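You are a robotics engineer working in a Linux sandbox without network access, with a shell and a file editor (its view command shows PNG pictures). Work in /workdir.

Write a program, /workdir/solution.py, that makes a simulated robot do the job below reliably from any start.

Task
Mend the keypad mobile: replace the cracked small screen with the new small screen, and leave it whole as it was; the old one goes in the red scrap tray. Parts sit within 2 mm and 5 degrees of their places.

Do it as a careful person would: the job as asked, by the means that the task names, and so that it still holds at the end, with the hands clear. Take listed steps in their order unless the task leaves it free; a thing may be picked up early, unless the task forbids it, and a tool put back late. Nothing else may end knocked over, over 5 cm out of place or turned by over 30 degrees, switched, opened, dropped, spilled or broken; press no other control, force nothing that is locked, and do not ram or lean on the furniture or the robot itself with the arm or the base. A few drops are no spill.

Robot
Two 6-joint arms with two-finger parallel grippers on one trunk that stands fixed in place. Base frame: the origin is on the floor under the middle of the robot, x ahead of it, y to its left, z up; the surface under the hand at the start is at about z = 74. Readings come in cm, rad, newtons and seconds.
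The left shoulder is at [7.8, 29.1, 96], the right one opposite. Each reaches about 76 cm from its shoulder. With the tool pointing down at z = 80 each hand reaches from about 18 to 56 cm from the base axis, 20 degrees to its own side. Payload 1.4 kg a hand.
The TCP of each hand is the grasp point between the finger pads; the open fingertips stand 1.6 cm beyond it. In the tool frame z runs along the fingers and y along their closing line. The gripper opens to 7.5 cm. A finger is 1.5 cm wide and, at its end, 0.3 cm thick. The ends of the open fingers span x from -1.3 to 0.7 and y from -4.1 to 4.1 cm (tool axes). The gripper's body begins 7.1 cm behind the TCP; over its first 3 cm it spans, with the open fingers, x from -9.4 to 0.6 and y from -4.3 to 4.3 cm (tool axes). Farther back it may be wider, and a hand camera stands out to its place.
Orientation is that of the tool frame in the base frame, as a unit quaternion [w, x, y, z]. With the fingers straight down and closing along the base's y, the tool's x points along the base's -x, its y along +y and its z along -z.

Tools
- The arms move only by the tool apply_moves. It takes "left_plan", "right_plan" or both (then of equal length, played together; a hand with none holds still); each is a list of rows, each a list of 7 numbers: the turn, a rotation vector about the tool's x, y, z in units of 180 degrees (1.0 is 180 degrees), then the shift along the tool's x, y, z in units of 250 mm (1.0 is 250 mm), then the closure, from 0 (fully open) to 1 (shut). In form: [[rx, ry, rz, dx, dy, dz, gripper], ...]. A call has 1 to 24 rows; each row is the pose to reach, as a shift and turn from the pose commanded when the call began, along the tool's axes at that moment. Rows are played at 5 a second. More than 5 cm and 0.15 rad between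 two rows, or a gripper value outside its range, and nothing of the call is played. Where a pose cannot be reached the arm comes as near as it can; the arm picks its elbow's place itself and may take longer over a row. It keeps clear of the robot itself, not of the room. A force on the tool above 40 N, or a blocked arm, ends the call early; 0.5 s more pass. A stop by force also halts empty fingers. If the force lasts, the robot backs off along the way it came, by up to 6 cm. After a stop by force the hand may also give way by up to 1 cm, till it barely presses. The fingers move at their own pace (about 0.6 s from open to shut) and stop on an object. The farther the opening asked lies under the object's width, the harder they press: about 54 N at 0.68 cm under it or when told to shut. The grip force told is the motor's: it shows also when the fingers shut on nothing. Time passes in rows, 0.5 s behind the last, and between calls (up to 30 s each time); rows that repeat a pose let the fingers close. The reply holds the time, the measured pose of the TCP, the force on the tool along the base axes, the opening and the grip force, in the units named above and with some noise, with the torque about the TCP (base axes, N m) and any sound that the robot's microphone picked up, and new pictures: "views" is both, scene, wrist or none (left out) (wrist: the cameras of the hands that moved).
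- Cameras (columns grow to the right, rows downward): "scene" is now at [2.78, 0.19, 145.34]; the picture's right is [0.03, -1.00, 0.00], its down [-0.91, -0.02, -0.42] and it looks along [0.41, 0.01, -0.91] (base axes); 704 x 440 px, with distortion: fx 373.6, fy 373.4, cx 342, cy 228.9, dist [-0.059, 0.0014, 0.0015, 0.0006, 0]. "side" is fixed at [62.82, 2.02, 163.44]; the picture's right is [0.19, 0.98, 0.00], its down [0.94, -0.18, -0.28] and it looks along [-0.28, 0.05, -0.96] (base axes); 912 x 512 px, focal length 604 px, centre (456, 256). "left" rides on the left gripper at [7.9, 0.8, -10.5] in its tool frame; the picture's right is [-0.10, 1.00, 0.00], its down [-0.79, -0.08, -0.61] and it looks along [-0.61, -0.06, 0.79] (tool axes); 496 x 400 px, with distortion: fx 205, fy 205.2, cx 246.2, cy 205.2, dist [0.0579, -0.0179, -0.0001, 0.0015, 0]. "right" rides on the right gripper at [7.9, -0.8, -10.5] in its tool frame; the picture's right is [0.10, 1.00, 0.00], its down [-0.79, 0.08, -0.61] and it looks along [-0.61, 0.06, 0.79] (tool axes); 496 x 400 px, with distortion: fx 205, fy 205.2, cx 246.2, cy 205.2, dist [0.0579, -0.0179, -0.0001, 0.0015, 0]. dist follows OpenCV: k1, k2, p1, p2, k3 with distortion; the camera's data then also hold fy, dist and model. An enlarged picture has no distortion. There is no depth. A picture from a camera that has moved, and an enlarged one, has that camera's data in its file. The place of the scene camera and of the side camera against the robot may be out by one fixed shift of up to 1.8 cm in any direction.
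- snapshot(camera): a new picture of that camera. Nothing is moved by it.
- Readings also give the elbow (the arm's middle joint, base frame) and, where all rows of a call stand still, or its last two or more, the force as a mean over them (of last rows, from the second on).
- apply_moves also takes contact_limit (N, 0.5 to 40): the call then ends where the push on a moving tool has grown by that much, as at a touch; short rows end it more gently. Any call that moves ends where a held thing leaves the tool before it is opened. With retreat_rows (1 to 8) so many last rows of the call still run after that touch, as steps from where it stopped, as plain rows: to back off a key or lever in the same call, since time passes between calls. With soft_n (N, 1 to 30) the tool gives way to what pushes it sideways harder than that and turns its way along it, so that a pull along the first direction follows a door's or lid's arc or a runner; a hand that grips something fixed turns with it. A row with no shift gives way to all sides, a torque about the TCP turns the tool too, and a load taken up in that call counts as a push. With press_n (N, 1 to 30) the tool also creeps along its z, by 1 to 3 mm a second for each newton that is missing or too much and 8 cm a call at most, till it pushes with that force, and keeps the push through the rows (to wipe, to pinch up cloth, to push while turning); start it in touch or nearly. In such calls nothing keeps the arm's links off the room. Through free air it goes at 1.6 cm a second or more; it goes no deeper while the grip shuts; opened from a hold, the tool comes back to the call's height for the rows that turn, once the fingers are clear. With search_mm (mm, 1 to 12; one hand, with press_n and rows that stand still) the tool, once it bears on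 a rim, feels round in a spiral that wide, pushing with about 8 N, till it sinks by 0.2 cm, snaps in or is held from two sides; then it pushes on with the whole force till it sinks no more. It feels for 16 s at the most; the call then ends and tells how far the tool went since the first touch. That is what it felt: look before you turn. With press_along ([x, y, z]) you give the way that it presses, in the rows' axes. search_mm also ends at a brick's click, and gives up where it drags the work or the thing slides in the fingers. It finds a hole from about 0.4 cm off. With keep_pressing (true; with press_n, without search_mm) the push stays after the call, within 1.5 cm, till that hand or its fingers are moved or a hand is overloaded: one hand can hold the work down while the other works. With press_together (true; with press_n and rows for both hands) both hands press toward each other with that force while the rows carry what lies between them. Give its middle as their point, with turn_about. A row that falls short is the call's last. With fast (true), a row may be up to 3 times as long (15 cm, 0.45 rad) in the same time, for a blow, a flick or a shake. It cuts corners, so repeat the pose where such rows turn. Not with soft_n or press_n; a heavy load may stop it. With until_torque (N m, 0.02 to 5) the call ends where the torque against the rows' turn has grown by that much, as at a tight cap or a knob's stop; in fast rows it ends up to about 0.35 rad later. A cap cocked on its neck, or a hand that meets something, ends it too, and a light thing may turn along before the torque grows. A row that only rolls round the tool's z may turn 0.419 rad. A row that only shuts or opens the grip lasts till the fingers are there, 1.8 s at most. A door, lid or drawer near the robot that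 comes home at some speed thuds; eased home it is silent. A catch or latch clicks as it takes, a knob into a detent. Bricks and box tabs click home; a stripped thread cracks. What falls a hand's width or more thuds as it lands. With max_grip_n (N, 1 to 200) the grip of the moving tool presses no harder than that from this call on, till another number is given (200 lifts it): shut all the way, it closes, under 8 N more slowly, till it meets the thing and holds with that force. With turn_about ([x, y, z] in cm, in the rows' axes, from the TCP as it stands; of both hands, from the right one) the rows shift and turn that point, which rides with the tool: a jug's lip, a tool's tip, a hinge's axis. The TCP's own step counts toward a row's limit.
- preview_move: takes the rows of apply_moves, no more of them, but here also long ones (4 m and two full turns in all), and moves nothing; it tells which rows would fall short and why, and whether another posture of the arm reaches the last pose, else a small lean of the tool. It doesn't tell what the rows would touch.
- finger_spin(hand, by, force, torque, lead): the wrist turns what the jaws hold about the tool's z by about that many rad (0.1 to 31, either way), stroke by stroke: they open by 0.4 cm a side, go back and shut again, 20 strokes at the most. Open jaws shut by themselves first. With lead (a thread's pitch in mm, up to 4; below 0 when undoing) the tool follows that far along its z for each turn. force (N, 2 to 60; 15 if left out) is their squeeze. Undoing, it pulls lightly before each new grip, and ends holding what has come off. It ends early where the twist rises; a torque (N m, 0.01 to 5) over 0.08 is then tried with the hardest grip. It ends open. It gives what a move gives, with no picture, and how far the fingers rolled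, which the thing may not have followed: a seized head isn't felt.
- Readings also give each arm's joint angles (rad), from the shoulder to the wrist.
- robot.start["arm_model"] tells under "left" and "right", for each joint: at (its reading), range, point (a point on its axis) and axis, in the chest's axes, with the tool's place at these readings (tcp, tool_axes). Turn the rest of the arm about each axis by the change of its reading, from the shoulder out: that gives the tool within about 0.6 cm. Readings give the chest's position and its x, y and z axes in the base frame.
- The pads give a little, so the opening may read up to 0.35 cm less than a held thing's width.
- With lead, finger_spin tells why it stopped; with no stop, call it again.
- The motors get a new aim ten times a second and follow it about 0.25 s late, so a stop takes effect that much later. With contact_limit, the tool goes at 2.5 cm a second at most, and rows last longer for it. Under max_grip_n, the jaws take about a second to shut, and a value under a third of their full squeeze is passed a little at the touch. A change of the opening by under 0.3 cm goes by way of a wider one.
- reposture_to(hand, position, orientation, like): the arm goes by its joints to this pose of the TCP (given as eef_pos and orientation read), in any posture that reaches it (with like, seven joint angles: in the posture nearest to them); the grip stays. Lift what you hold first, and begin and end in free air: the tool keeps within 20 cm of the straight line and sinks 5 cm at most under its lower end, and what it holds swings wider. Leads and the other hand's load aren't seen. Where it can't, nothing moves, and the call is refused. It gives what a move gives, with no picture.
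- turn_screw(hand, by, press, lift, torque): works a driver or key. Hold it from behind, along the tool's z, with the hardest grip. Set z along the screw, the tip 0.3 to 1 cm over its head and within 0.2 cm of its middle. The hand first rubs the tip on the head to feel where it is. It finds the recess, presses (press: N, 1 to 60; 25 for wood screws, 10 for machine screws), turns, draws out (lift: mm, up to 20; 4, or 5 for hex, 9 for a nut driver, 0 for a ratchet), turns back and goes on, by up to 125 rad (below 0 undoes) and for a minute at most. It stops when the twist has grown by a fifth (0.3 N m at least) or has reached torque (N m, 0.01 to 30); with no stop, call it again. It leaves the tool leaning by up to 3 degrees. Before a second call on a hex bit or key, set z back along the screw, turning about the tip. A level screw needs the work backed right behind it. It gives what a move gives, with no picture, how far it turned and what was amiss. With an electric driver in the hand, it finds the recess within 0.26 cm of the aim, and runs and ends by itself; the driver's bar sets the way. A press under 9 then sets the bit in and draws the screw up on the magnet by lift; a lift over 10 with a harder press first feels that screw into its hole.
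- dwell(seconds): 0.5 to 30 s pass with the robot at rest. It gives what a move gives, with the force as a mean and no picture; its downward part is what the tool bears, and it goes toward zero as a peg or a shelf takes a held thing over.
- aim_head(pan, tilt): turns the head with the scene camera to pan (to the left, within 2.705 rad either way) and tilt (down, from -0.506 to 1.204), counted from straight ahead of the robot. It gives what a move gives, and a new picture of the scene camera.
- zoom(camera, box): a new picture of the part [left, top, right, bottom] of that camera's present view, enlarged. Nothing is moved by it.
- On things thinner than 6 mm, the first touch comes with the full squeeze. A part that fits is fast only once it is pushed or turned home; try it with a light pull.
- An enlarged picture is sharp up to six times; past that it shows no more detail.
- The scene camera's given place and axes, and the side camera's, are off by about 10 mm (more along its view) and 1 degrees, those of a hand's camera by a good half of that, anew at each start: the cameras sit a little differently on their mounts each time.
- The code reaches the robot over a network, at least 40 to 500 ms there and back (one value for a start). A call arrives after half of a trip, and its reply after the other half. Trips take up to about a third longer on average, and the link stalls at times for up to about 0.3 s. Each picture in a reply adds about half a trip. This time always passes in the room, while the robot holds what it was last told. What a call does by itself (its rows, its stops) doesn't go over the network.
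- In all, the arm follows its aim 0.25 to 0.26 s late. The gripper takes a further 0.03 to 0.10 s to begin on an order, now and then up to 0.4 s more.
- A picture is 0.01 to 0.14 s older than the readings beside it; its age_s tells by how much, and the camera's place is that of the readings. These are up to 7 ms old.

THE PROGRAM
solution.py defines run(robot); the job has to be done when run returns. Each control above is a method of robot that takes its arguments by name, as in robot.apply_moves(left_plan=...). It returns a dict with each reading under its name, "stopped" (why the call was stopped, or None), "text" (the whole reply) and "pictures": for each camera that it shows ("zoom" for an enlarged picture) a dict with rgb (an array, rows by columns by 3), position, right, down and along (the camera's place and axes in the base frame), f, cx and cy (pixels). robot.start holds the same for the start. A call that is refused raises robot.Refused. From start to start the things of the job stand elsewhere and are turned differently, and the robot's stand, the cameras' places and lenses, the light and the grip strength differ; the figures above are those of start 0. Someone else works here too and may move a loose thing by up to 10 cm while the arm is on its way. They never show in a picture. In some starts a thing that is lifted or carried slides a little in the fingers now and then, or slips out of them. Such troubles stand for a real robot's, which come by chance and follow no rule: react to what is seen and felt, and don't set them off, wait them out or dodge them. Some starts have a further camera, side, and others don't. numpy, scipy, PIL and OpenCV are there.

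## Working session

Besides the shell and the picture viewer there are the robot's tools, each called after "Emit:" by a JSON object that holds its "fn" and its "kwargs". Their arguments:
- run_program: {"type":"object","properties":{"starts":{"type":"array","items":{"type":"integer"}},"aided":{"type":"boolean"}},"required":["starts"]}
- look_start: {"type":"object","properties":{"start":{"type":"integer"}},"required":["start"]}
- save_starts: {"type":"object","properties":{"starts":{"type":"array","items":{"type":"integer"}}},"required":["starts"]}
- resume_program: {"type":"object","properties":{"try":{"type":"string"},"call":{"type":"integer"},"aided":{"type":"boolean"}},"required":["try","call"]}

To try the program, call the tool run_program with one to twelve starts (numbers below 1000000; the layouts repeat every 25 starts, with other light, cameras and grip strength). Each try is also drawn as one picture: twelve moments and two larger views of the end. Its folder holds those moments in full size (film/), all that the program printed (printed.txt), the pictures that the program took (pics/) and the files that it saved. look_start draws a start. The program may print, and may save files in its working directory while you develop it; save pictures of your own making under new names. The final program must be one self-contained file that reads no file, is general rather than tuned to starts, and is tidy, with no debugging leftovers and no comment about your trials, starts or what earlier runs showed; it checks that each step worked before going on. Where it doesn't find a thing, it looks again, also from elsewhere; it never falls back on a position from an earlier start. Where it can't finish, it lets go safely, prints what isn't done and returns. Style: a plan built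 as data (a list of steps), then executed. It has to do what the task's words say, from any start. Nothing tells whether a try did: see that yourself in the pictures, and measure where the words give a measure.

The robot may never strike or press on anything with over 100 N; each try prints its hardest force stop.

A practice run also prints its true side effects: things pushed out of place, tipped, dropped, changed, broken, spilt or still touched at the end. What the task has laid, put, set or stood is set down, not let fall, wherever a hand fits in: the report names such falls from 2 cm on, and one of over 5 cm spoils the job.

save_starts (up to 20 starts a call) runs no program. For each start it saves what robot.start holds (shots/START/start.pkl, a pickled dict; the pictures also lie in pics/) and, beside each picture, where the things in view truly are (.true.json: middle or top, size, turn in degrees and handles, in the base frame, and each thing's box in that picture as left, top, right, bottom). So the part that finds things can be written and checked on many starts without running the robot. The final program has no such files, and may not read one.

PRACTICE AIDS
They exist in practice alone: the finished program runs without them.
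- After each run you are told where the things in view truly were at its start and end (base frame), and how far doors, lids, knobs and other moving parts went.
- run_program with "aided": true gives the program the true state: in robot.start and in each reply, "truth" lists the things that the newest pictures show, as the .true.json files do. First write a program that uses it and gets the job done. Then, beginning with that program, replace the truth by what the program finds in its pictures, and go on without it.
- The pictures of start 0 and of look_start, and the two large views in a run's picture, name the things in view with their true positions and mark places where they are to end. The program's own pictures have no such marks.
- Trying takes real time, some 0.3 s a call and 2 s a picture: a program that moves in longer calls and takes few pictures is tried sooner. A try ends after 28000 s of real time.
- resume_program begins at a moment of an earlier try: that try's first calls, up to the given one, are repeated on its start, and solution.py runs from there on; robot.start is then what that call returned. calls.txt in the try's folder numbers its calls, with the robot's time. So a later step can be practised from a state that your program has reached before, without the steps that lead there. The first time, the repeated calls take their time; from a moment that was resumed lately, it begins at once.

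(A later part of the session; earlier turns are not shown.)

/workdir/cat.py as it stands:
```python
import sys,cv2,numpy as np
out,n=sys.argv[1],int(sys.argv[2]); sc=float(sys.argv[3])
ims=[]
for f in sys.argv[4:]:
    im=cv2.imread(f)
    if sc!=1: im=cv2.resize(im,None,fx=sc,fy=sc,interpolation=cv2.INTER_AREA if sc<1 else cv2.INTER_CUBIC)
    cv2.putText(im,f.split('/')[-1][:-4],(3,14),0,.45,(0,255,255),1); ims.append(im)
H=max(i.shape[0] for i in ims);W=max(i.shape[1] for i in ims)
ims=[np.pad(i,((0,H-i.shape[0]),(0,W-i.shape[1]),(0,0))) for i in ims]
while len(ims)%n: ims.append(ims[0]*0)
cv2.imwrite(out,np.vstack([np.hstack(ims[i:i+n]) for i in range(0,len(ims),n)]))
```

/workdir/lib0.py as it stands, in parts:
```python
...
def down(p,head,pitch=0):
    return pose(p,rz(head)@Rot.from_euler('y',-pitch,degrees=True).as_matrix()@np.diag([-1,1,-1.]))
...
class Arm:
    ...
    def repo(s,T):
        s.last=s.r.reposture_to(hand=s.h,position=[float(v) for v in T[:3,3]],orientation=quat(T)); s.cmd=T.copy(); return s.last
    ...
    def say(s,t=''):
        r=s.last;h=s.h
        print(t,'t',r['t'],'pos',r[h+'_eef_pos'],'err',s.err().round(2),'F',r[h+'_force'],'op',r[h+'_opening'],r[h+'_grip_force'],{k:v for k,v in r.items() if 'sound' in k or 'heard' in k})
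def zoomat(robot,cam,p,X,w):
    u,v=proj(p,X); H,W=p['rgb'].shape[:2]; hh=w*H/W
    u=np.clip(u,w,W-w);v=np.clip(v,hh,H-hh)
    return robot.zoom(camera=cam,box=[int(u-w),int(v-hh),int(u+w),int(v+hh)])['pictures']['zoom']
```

View /workdir/v/a.png

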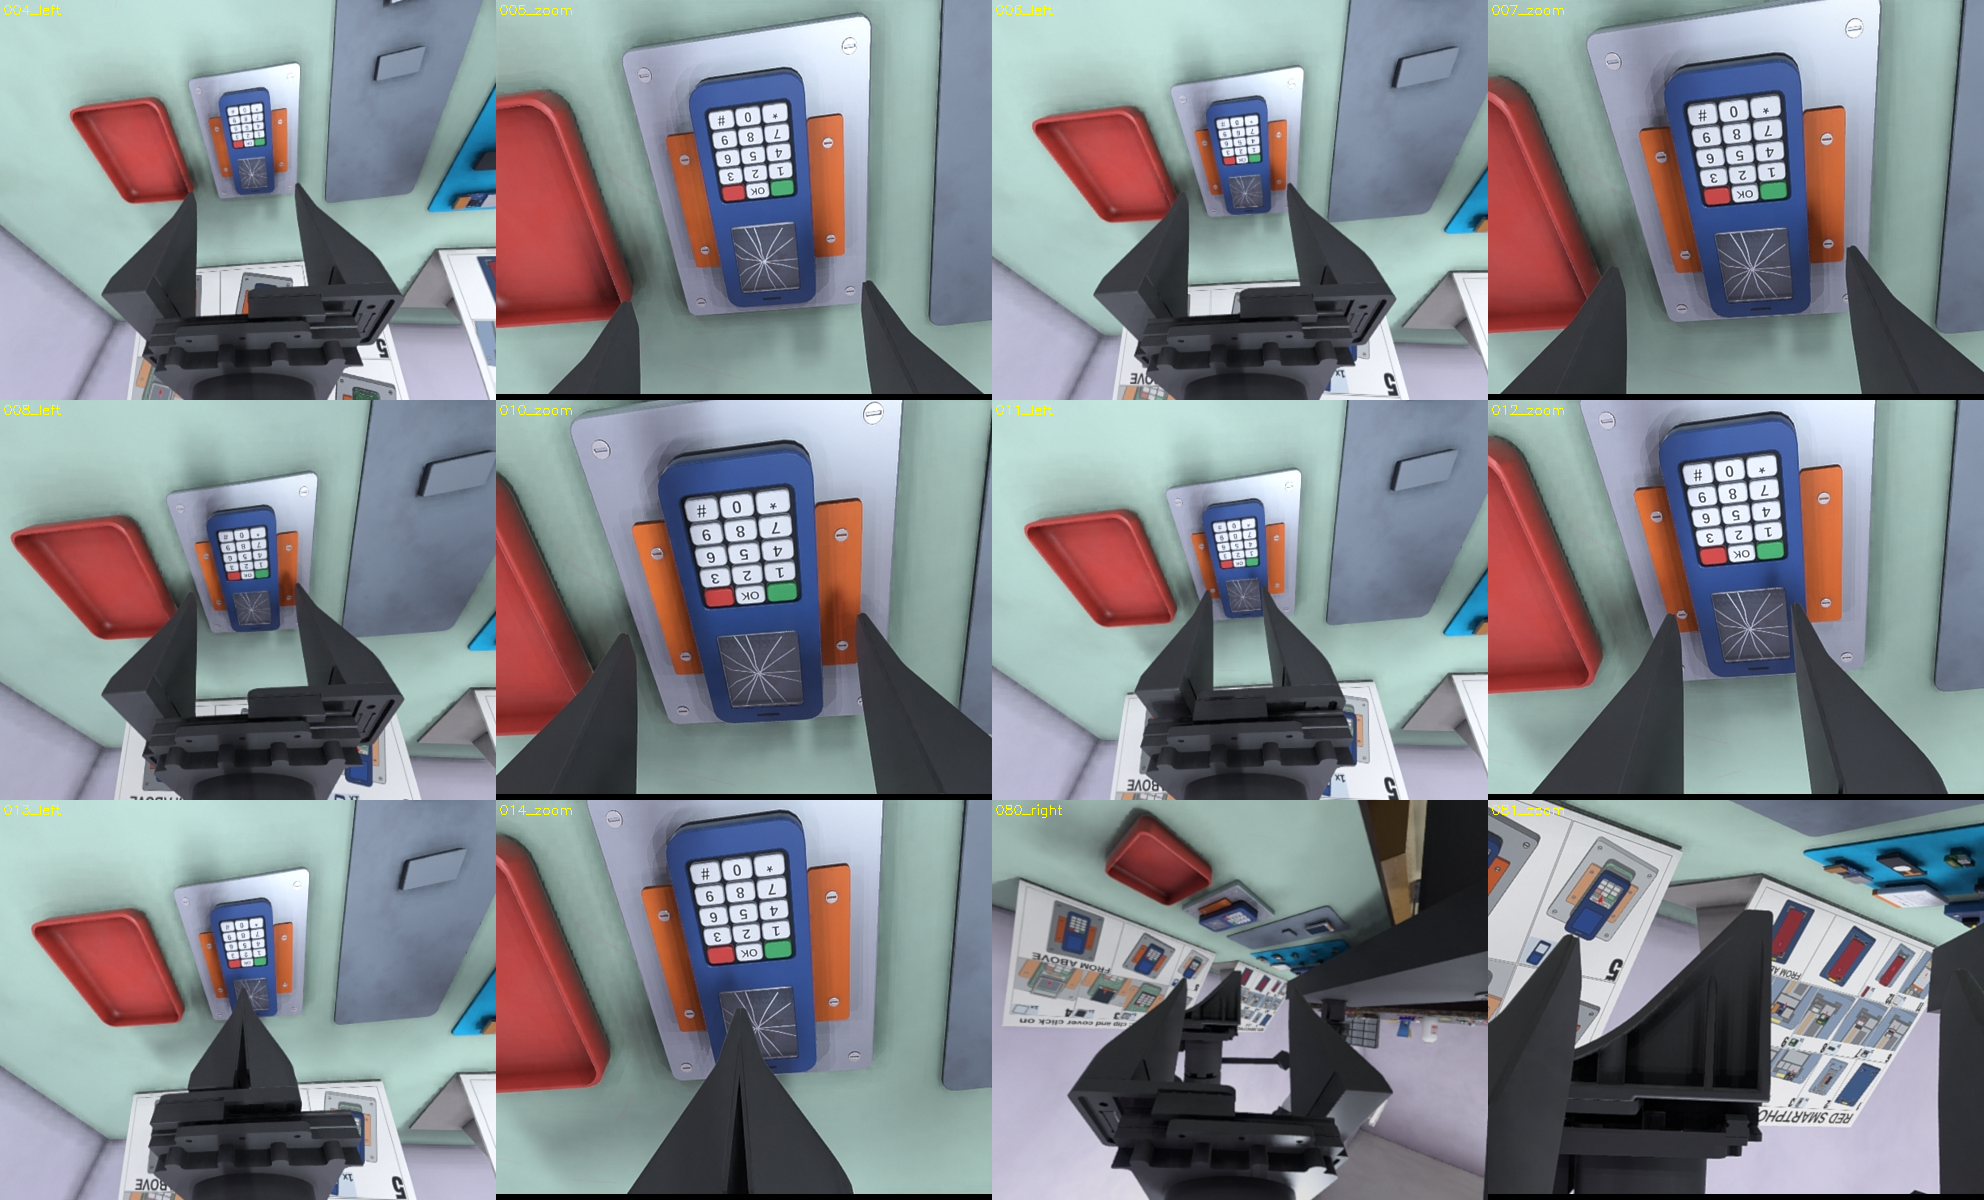

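```bash
cd /workdir; cat lib0.py - > solution.py <<'E'
def run(robot):
    L=Arm(robot,'left');R=Arm(robot,'right')
    R.repo(down([30,-35,100],0))
    u=np.array([.7071,.7071,0]); l=np.array([-.7071,.7071,0]); c=np.array([38.4,9.4,76.])
    def view(T,X,w):
        try: L.repo(T)
        except robot.Refused as e: print(e); return
        L.last=robot.dwell(seconds=.5); L.say()
        p=robot.snapshot(camera='left')['pictures']['left']
        return zoomat(robot,'left',p,X,w)
    z=np.array([0,0,1.])
    view(down(c+u*0+z*7,45,-30),c,125)
    view(down(c+u*3+z*5,45,0),c,125)
    view(down(c+u*1+z*5,45,25),c,125)
    view(down(c+l*5+z*6,135,0),c,125)
    view(down(c+l*0+z*6,135,30),c,125)
    view(down(c-u*3+z*5,225,0),c,125)
    view(down(c+z*5,225,25),c,125)
    view(down(c-l*3+z*6,-45,10),c,125)
    n=np.array([20.9,10.1,75.2])
    view(down(n+z*5+u*3,45,0),n,60)
    view(down(n+z*5+u*3,45,-25),n,60)
    view(down(n+z*5+l*3,135,15),n,60)
    n=np.array([26,16,75.2])
    view(down(n+z*5+u*3,45,0),n,80)
    view(down(n+z*5,135,25),n,80)
E
```

```text
(no output)
```

Emit:
{"fn": "run_program", "kwargs": {"starts": [0]}}

```text
start 0: the program ran to its end; ended at 31 s after 41 calls; force stops 0; side effects: none; picture: runs/005_start0/film.png
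truly, at the start (base frame, cm): keypad middle [36.6, 7.6, 76.2], turned -45.0 degrees; new small screen middle [20.9, 10.1, 75.2], turned -41.0 degrees; front cover middle [38.4, 9.4, 76.0], turned -45.0 degrees; cracked small screen middle [40.2, 11.2, 76.0], turned -45.0 degrees; scrap top [47.6, 0.2, 74.4], turned -45.0 degrees; parts mat middle [26.7, 16.7, 74.5], turned -41.0 degrees; charging port board middle [19.3, 27.8, 75.2], turned -48.0 degrees; earpiece middle [15.6, 24.1, 75.2], turned -42.0 degrees; fingerprint sensor plate middle [23.0, 31.5, 75.0], turned -47.0 degrees; red scrap tray middle [47.6, 0.2, 75.1], turned -45.0 degrees; small main board middle [26.8, 35.3, 75.2], turned -43.0 degrees; parts mat middle [16.5, 30.6, 74.5], turned -45.0 degrees; twin camera middle [14.6, 34.7, 75.3], turned -49.0 degrees; compact battery middle [19.9, 39.9, 75.3], turned -47.0 degrees; leaflet middle [63.7, 30.4, 87.3], turned -41.0 degrees
truly, at the end (base frame, cm): keypad middle [36.6, 7.6, 76.2], turned -45.0 degrees; new small screen middle [20.9, 10.1, 75.2], turned -41.0 degrees; screen clip middle [40.2, 11.2, 76.1], turned -45.0 degrees; front cover middle [38.4, 9.4, 76.0], turned -45.0 degrees; cracked small screen middle [40.2, 11.2, 76.0], turned -45.0 degrees; scrap top [47.6, 0.2, 74.4], turned -45.0 degrees; parts mat middle [26.7, 16.7, 74.5], turned -41.0 degrees; charging port board middle [19.3, 27.8, 75.2], turned -48.0 degrees; earpiece middle [15.6, 24.1, 75.2], turned -42.0 degrees; fingerprint sensor plate middle [23.0, 31.5, 75.0], turned -47.0 degrees; small main board middle [26.8, 35.3, 75.2], turned -43.0 degrees; parts mat middle [16.5, 30.6, 74.5], turned -45.0 degrees; twin camera middle [14.6, 34.7, 75.3], turned -49.0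 degrees; compact battery middle [19.9, 39.9, 75.3], turned -47.0 degrees; red scrap tray middle [47.6, 0.2, 75.1], turned -45.0 degrees; leaflet middle [63.7, 30.4, 87.3], turned -41.0 degrees
 t 4.2 pos [38.32, 9.43, 82.88] err [-0.08  0.03 -0.12  0.03  0.1  -0.23] F [0.6, 0.7, -0.4] op 7.52 0.1 {}
 t 7.2 pos [40.49, 11.52, 80.83] err [-0.03 -0.   -0.17 -0.09  0.21  0.03] F [0.4, 0.2, 0.8] op 7.52 0.1 {}
 t 10.1 pos [39.18, 9.96, 80.88] err [ 0.07 -0.15 -0.12  0.03  0.16 -0.3 ] F [0.4, -0.7, -0.1] op 7.52 0.1 {}
it found no way there; nothing moved
it found no way there; nothing moved
 t 14.2 pos [36.44, 7.29, 81.13] err [ 0.16  0.01  0.13 -0.19 -0.45  0.18] F [0.2, 0.1, -0.1] op 7.52 0.0 {}
 t 17.2 pos [38.41, 9.47, 81.19] err [ 0.01  0.07  0.19  0.24 -0.11  0.39] F [-1.1, -0.1, -0.2] op 7.52 0.1 {}
 t 20.7 pos [40.53, 7.36, 82.15] err [ 0.01  0.08  0.15 -0.08 -0.03 -0.1 ] F [-1.0, 0.5, 1.1] op 7.52 0.1 {}
 t 24.0 pos [23.06, 12.19, 80.2] err [ 0.04 -0.03  0.   -0.13  0.32  0.03] F [0.9, -0.4, -0.2] op 7.52 0.1 {}
 t 26.9 pos [22.88, 12.28, 80.32] err [-0.14  0.06  0.12  0.12  0.32  0.12] F [-1.0, 0.2, -0.3] op 7.52 0.0 {}
it found no way there; nothing moved
 t 30.0 pos [28.27, 17.99, 80.12] err [ 0.15 -0.13 -0.08 -0.04 -0.51  0.03] F [0.4, -0.2, -0.1] op 7.52 0.2 {}
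it found no way there; nothing moved
```

```bash
cd /workdir; P=$(ls -d runs/*|tail -1)/pics; echo $P; python3 cat.py v/a.png 4 1 $(ls $P/*zoom.png)
```

```text
runs/005_start0/pics
```

View /workdir/v/a.png

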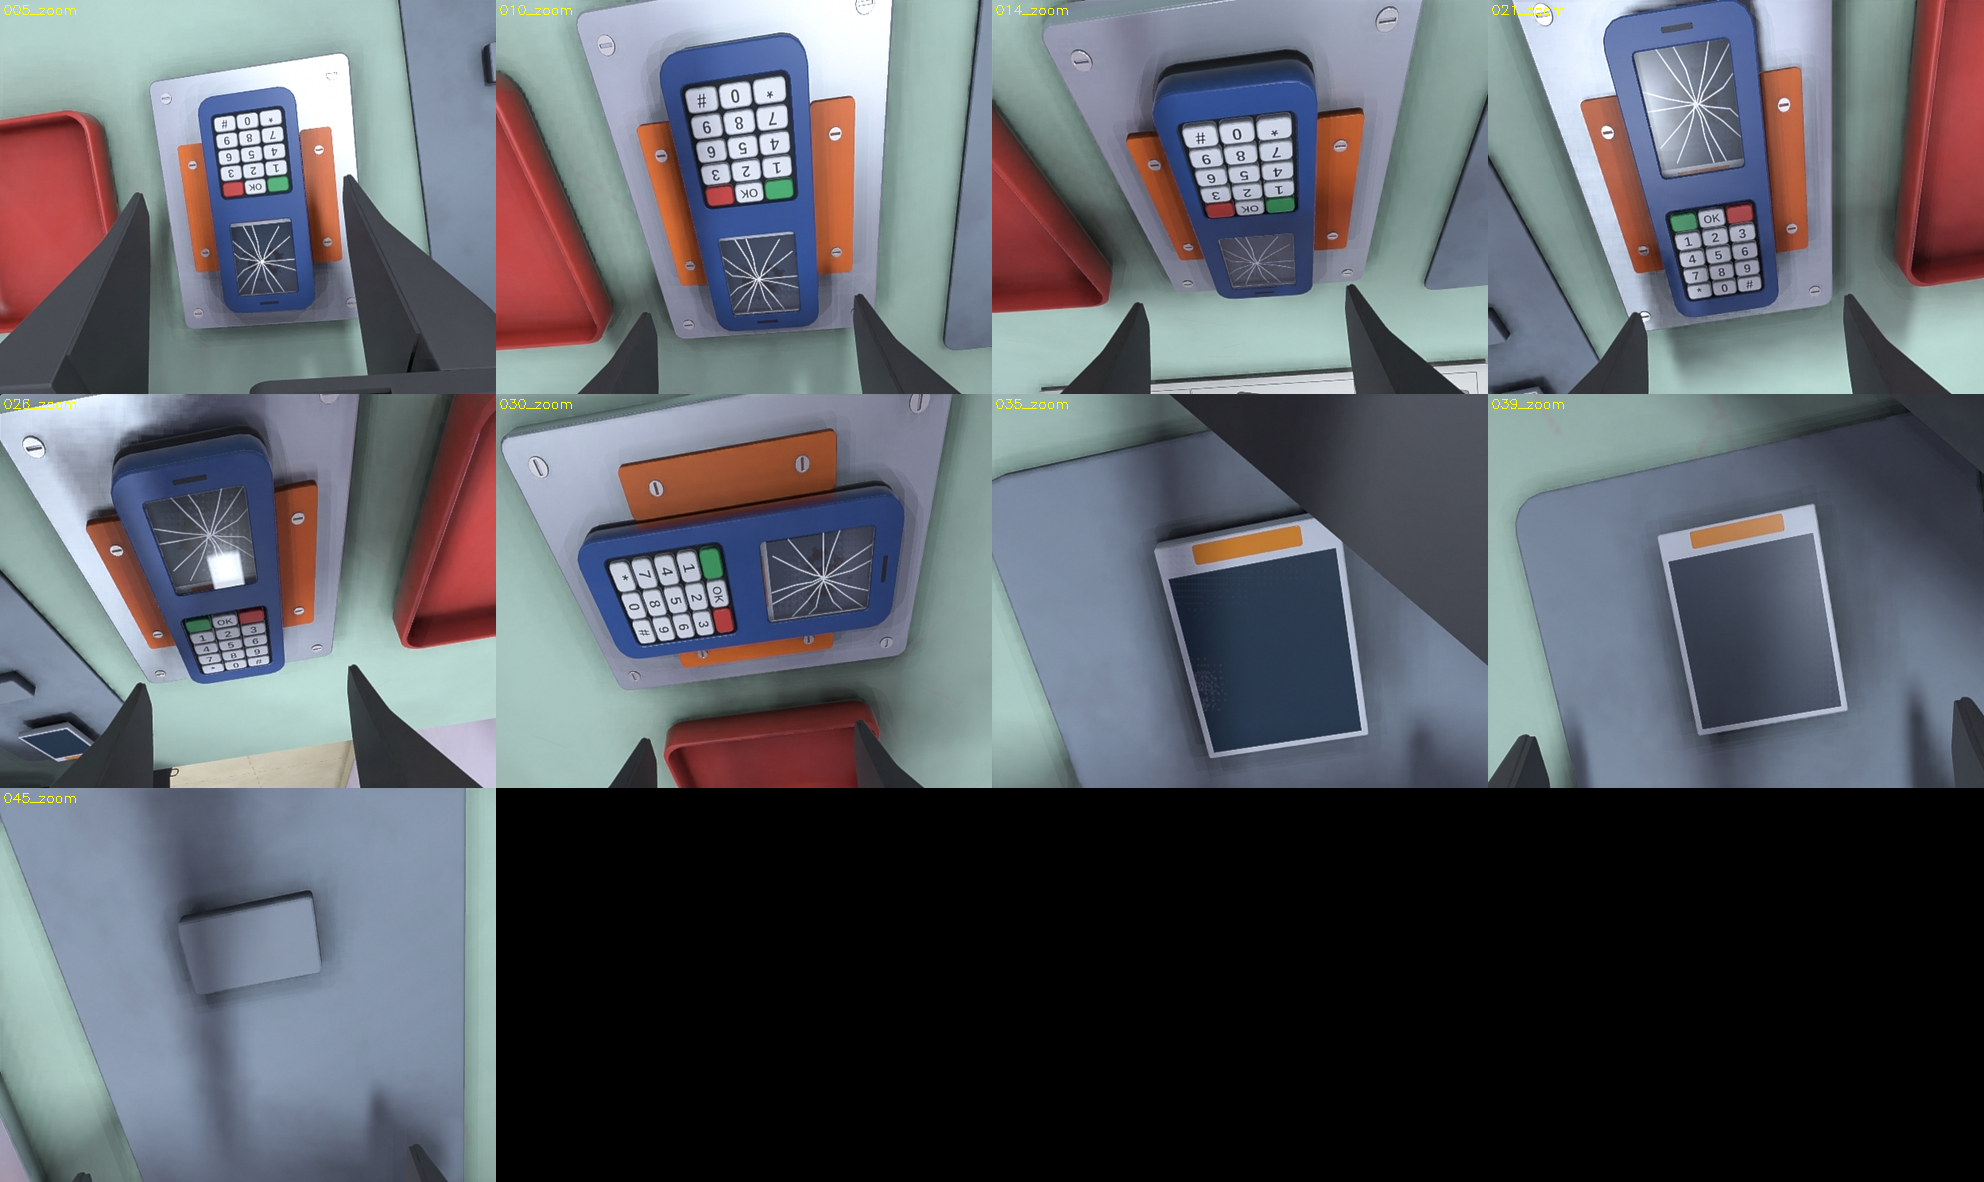

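```bash
cd /workdir; cat > dev.py <<'E'
import json,cv2,numpy as np,glob
from scipy.spatial.transform import Rotation as Rot
np.set_printoptions(precision=3,suppress=True,linewidth=170)
def load(f):
    f=f.replace('.png','').replace('.json','')
    p=json.load(open(f+'.json')); p['rgb']=cv2.imread(f+'.png')[...,::-1].copy(); return p
def pose(p,R):
    T=np.eye(4);T[:3,:3]=R;T[:3,3]=p;return T
def rz(a): return Rot.from_euler('z',a,degrees=True).as_matrix()
def campose(p): return pose(p['position'],Rot.from_matrix(np.array([p['right'],p['down'],p['along']]).T).as_matrix())
def rect(p,Tco,z,xr,yr,s=60,grid=True):
    # top view of plane z in the object's frame; x to the right, y up
    X,Y=np.meshgrid(np.arange(xr[0],xr[1],1/s),np.arange(yr[1],yr[0],-1/s))
    P=np.stack([X,Y,0*X+z],-1)@Tco[:3,:3].T+Tco[:3,3]
    u=p['cx']+p['f']*P[...,0]/P[...,2]; v=p['cy']+p['f']*P[...,1]/P[...,2]
    im=cv2.remap(p['rgb'][...,::-1].copy(),u.astype('f4'),v.astype('f4'),cv2.INTER_CUBIC)
    if grid:
        for x in np.arange(np.ceil(xr[0]),xr[1]):
            for y in np.arange(np.ceil(yr[0]),yr[1]):
                cv2.drawMarker(im,(int(round((x-xr[0])*s)),int(round((yr[1]-y)*s))),(0,255,255),cv2.MARKER_CROSS,7,1)
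            cv2.putText(im,str(int(x)),(int((x-xr[0])*s),12),0,.45,(0,0,255))
        for y in np.arange(np.ceil(yr[0]),yr[1]): cv2.putText(im,str(int(y)),(0,int((yr[1]-y)*s)),0,.45,(0,0,255))
    return im
E
python3 - <<'E'
from dev import *
p=load('runs/003_start14/pics/010_zoom')
# cover centre in the picture ~ (482,230)
T=np.linalg.inv(campose(p))@pose([43.8,-.5,74],np.eye(3))
for it in range(3):
    c=T@[0,0,2.5,1]; uv=np.array([p['cx']+p['f']*c[0]/c[2],p['cy']+p['f']*c[1]/c[2]])
    T[:2,3]+=(np.array([483,228.5])-uv)*c[2]/p['f']
cv2.imwrite('v/a.png',rect(p,T,2.5,(-8,8),(-6,6),90))
E
```

```text
(no output)
```

View /workdir/v/a.png

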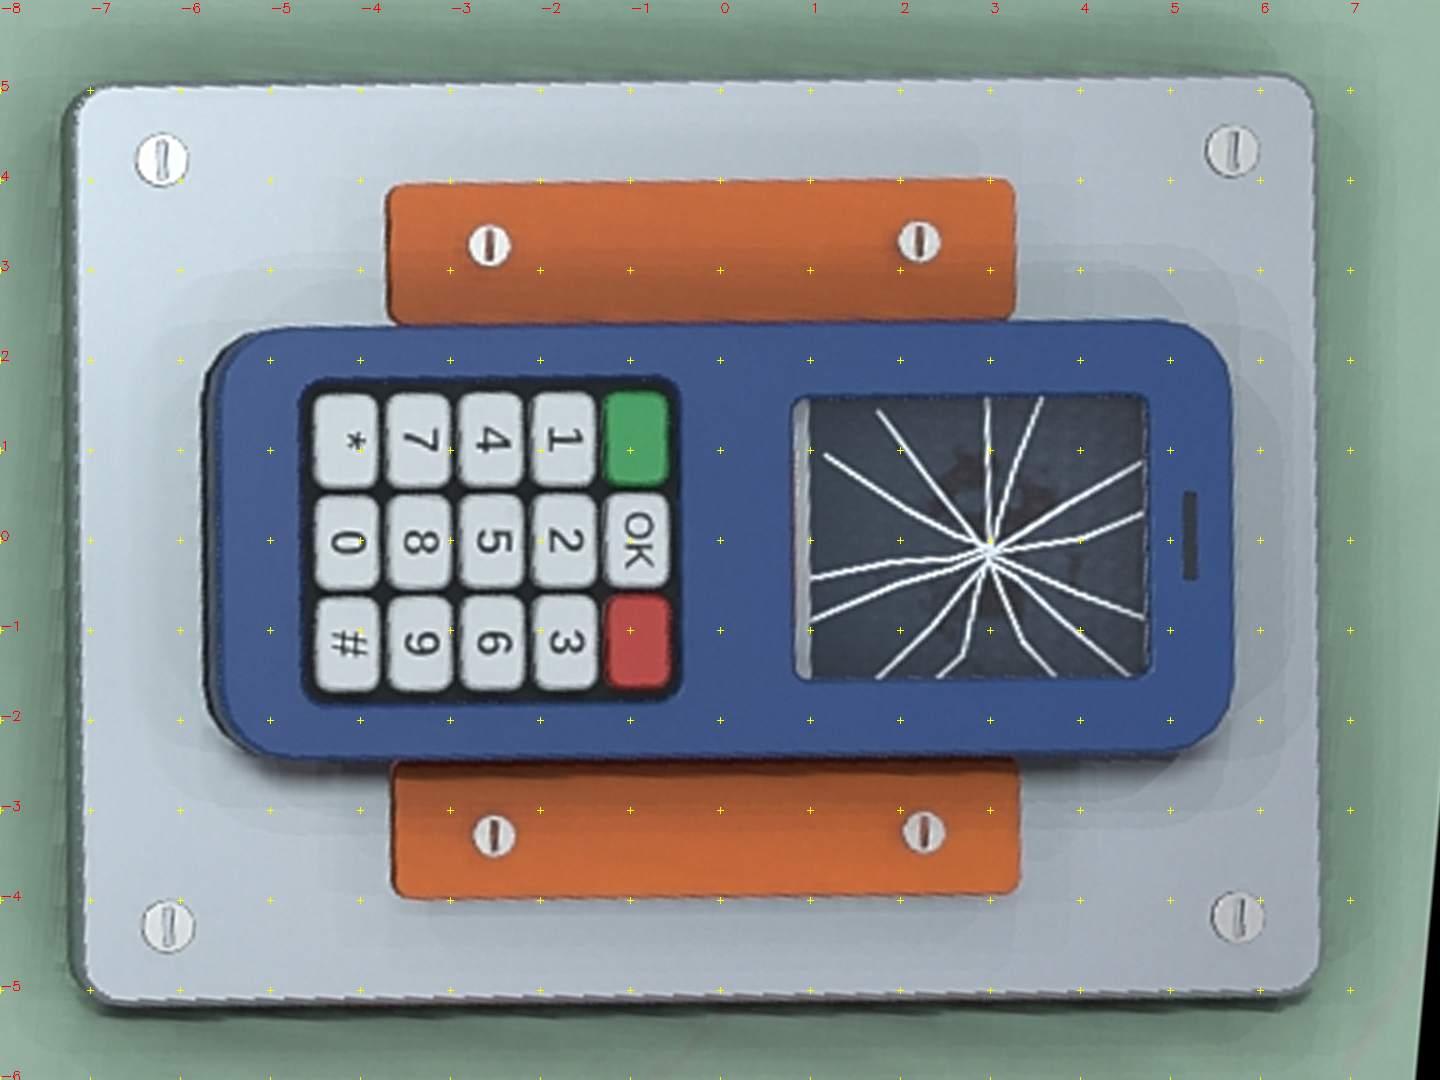

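```bash
cd /workdir; python3 - <<'E'
from dev import *
import pickle
ims=[]
for s in range(25):
    d=pickle.load(open(f'shots/{s}/start.pkl','rb'))
    o=[]
    for h in('left','right'):
        p=d['pictures'][h]; w,x,y,z=d[h+'_orientation']; T=pose(d[h+'_eef_pos'],Rot.from_quat([x,y,z,w]).as_matrix())
        C=np.linalg.inv(T)@campose(p)
        o.append(f"{C[:3,3].round(2)} {C[:3,2].round(2)} {C[:3,0].round(2)} f{p['f']:.0f} {p['rgb'].shape[:2]}")
    if s<12:print(s,*o, d['pictures']['scene']['f'],d['pictures']['scene']['rgb'].shape)
    if s<12: ims.append(d['pictures']['left']['rgb'][...,::-1])
cv2.imwrite('v/a.png',np.vstack([np.hstack(ims[i:i+4]) for i in range(0,12,4)]))
E
```

```text
0 [  7.97   0.83 -10.39] [-0.61 -0.06  0.79] [-0.1  1.  -0. ] f205 (400, 496) [  7.99  -0.7  -10.48] [-0.61  0.06  0.79] [ 0.1  1.  -0. ] f205 (400, 496) 373.6 (440, 704, 3)
1 [  7.87   0.83 -10.42] [-0.61 -0.06  0.79] [-0.1  1.   0. ] f205 (400, 496) [  7.82  -0.78 -10.45] [-0.61  0.06  0.79] [ 0.1  1.  -0. ] f205 (400, 496) 342.0 (440, 704, 3)
2 [  7.96   0.81 -10.42] [-0.61 -0.06  0.79] [-0.1  1.  -0. ] f205 (400, 496) [  7.96  -0.69 -10.47] [-0.61  0.06  0.79] [0.1 1.  0. ] f205 (400, 496) 409.4 (440, 704, 3)
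3 [  7.94   0.74 -10.43] [-0.61 -0.06  0.79] [-0.1  1.  -0. ] f205 (400, 496) [  8.    -0.83 -10.46] [-0.61  0.06  0.79] [0.1 1.  0. ] f205 (400, 496) 322.7 (440, 704, 3)
4 [  7.88   0.72 -10.43] [-0.61 -0.06  0.79] [-0.1  1.  -0. ] f205 (400, 496) [  7.89  -0.86 -10.45] [-0.61  0.06  0.79] [0.1 1.  0. ] f205 (400, 496) 367.2 (440, 704, 3)
5 [  7.96   0.78 -10.38] [-0.61 -0.06  0.79] [-0.1  1.   0. ] f205 (400, 496) [  8.03  -0.83 -10.47] [-0.61  0.06  0.79] [ 0.1  1.  -0. ] f205 (400, 496) 351.4 (440, 704, 3)
6 [  7.98   0.82 -10.41] [-0.61 -0.06  0.79] [-0.1  1.   0. ] f205 (400, 496) [  7.94  -0.72 -10.46] [-0.61  0.06  0.79] [ 0.1  1.  -0. ] f205 (400, 496) 332.9 (440, 704, 3)
7 [  7.91   0.82 -10.43] [-0.61 -0.06  0.79] [-0.1  1.   0. ] f205 (400, 496) [  7.85  -0.72 -10.48] [-0.61  0.06  0.79] [0.1 1.  0. ] f205 (400, 496) 365.7 (440, 704, 3)
8 [  7.98   0.79 -10.4 ] [-0.61 -0.06  0.79] [-0.1  1.   0. ] f205 (400, 496) [  8.01  -0.71 -10.47] [-0.61  0.06  0.79] [0.1 1.  0. ] f205 (400, 496) 393.8 (440, 704, 3)
9 [  7.91   0.74 -10.4 ] [-0.61 -0.06  0.79] [-0.1  1.  -0. ] f205 (400, 496) [  7.97  -0.84 -10.48] [-0.61  0.06  0.79] [0.1 1.  0. ] f205 (400, 496) 355.4 (440, 704, 3)
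10 [  7.89   0.78 -10.41] [-0.61 -0.06  0.79] [-0.1  1.   0. ] f205 (400, 496) [  7.82  -0.81 -10.49] [-0.61  0.06  0.79] [ 0.1  1.  -0. ] f205 (400, 496) 323.6 (440, 704, 3)
11 [  7.94   0.73 -10.42] [-0.61 -0.06  0.79] [-0.1  1.  -0. ] f205 (400, 496) [  7.96  -0.88 -10.47] [-0.61  0.06  0.79] [0.1 1.  0. ] f205 (400, 496) 326.4 (440, 704, 3)
```

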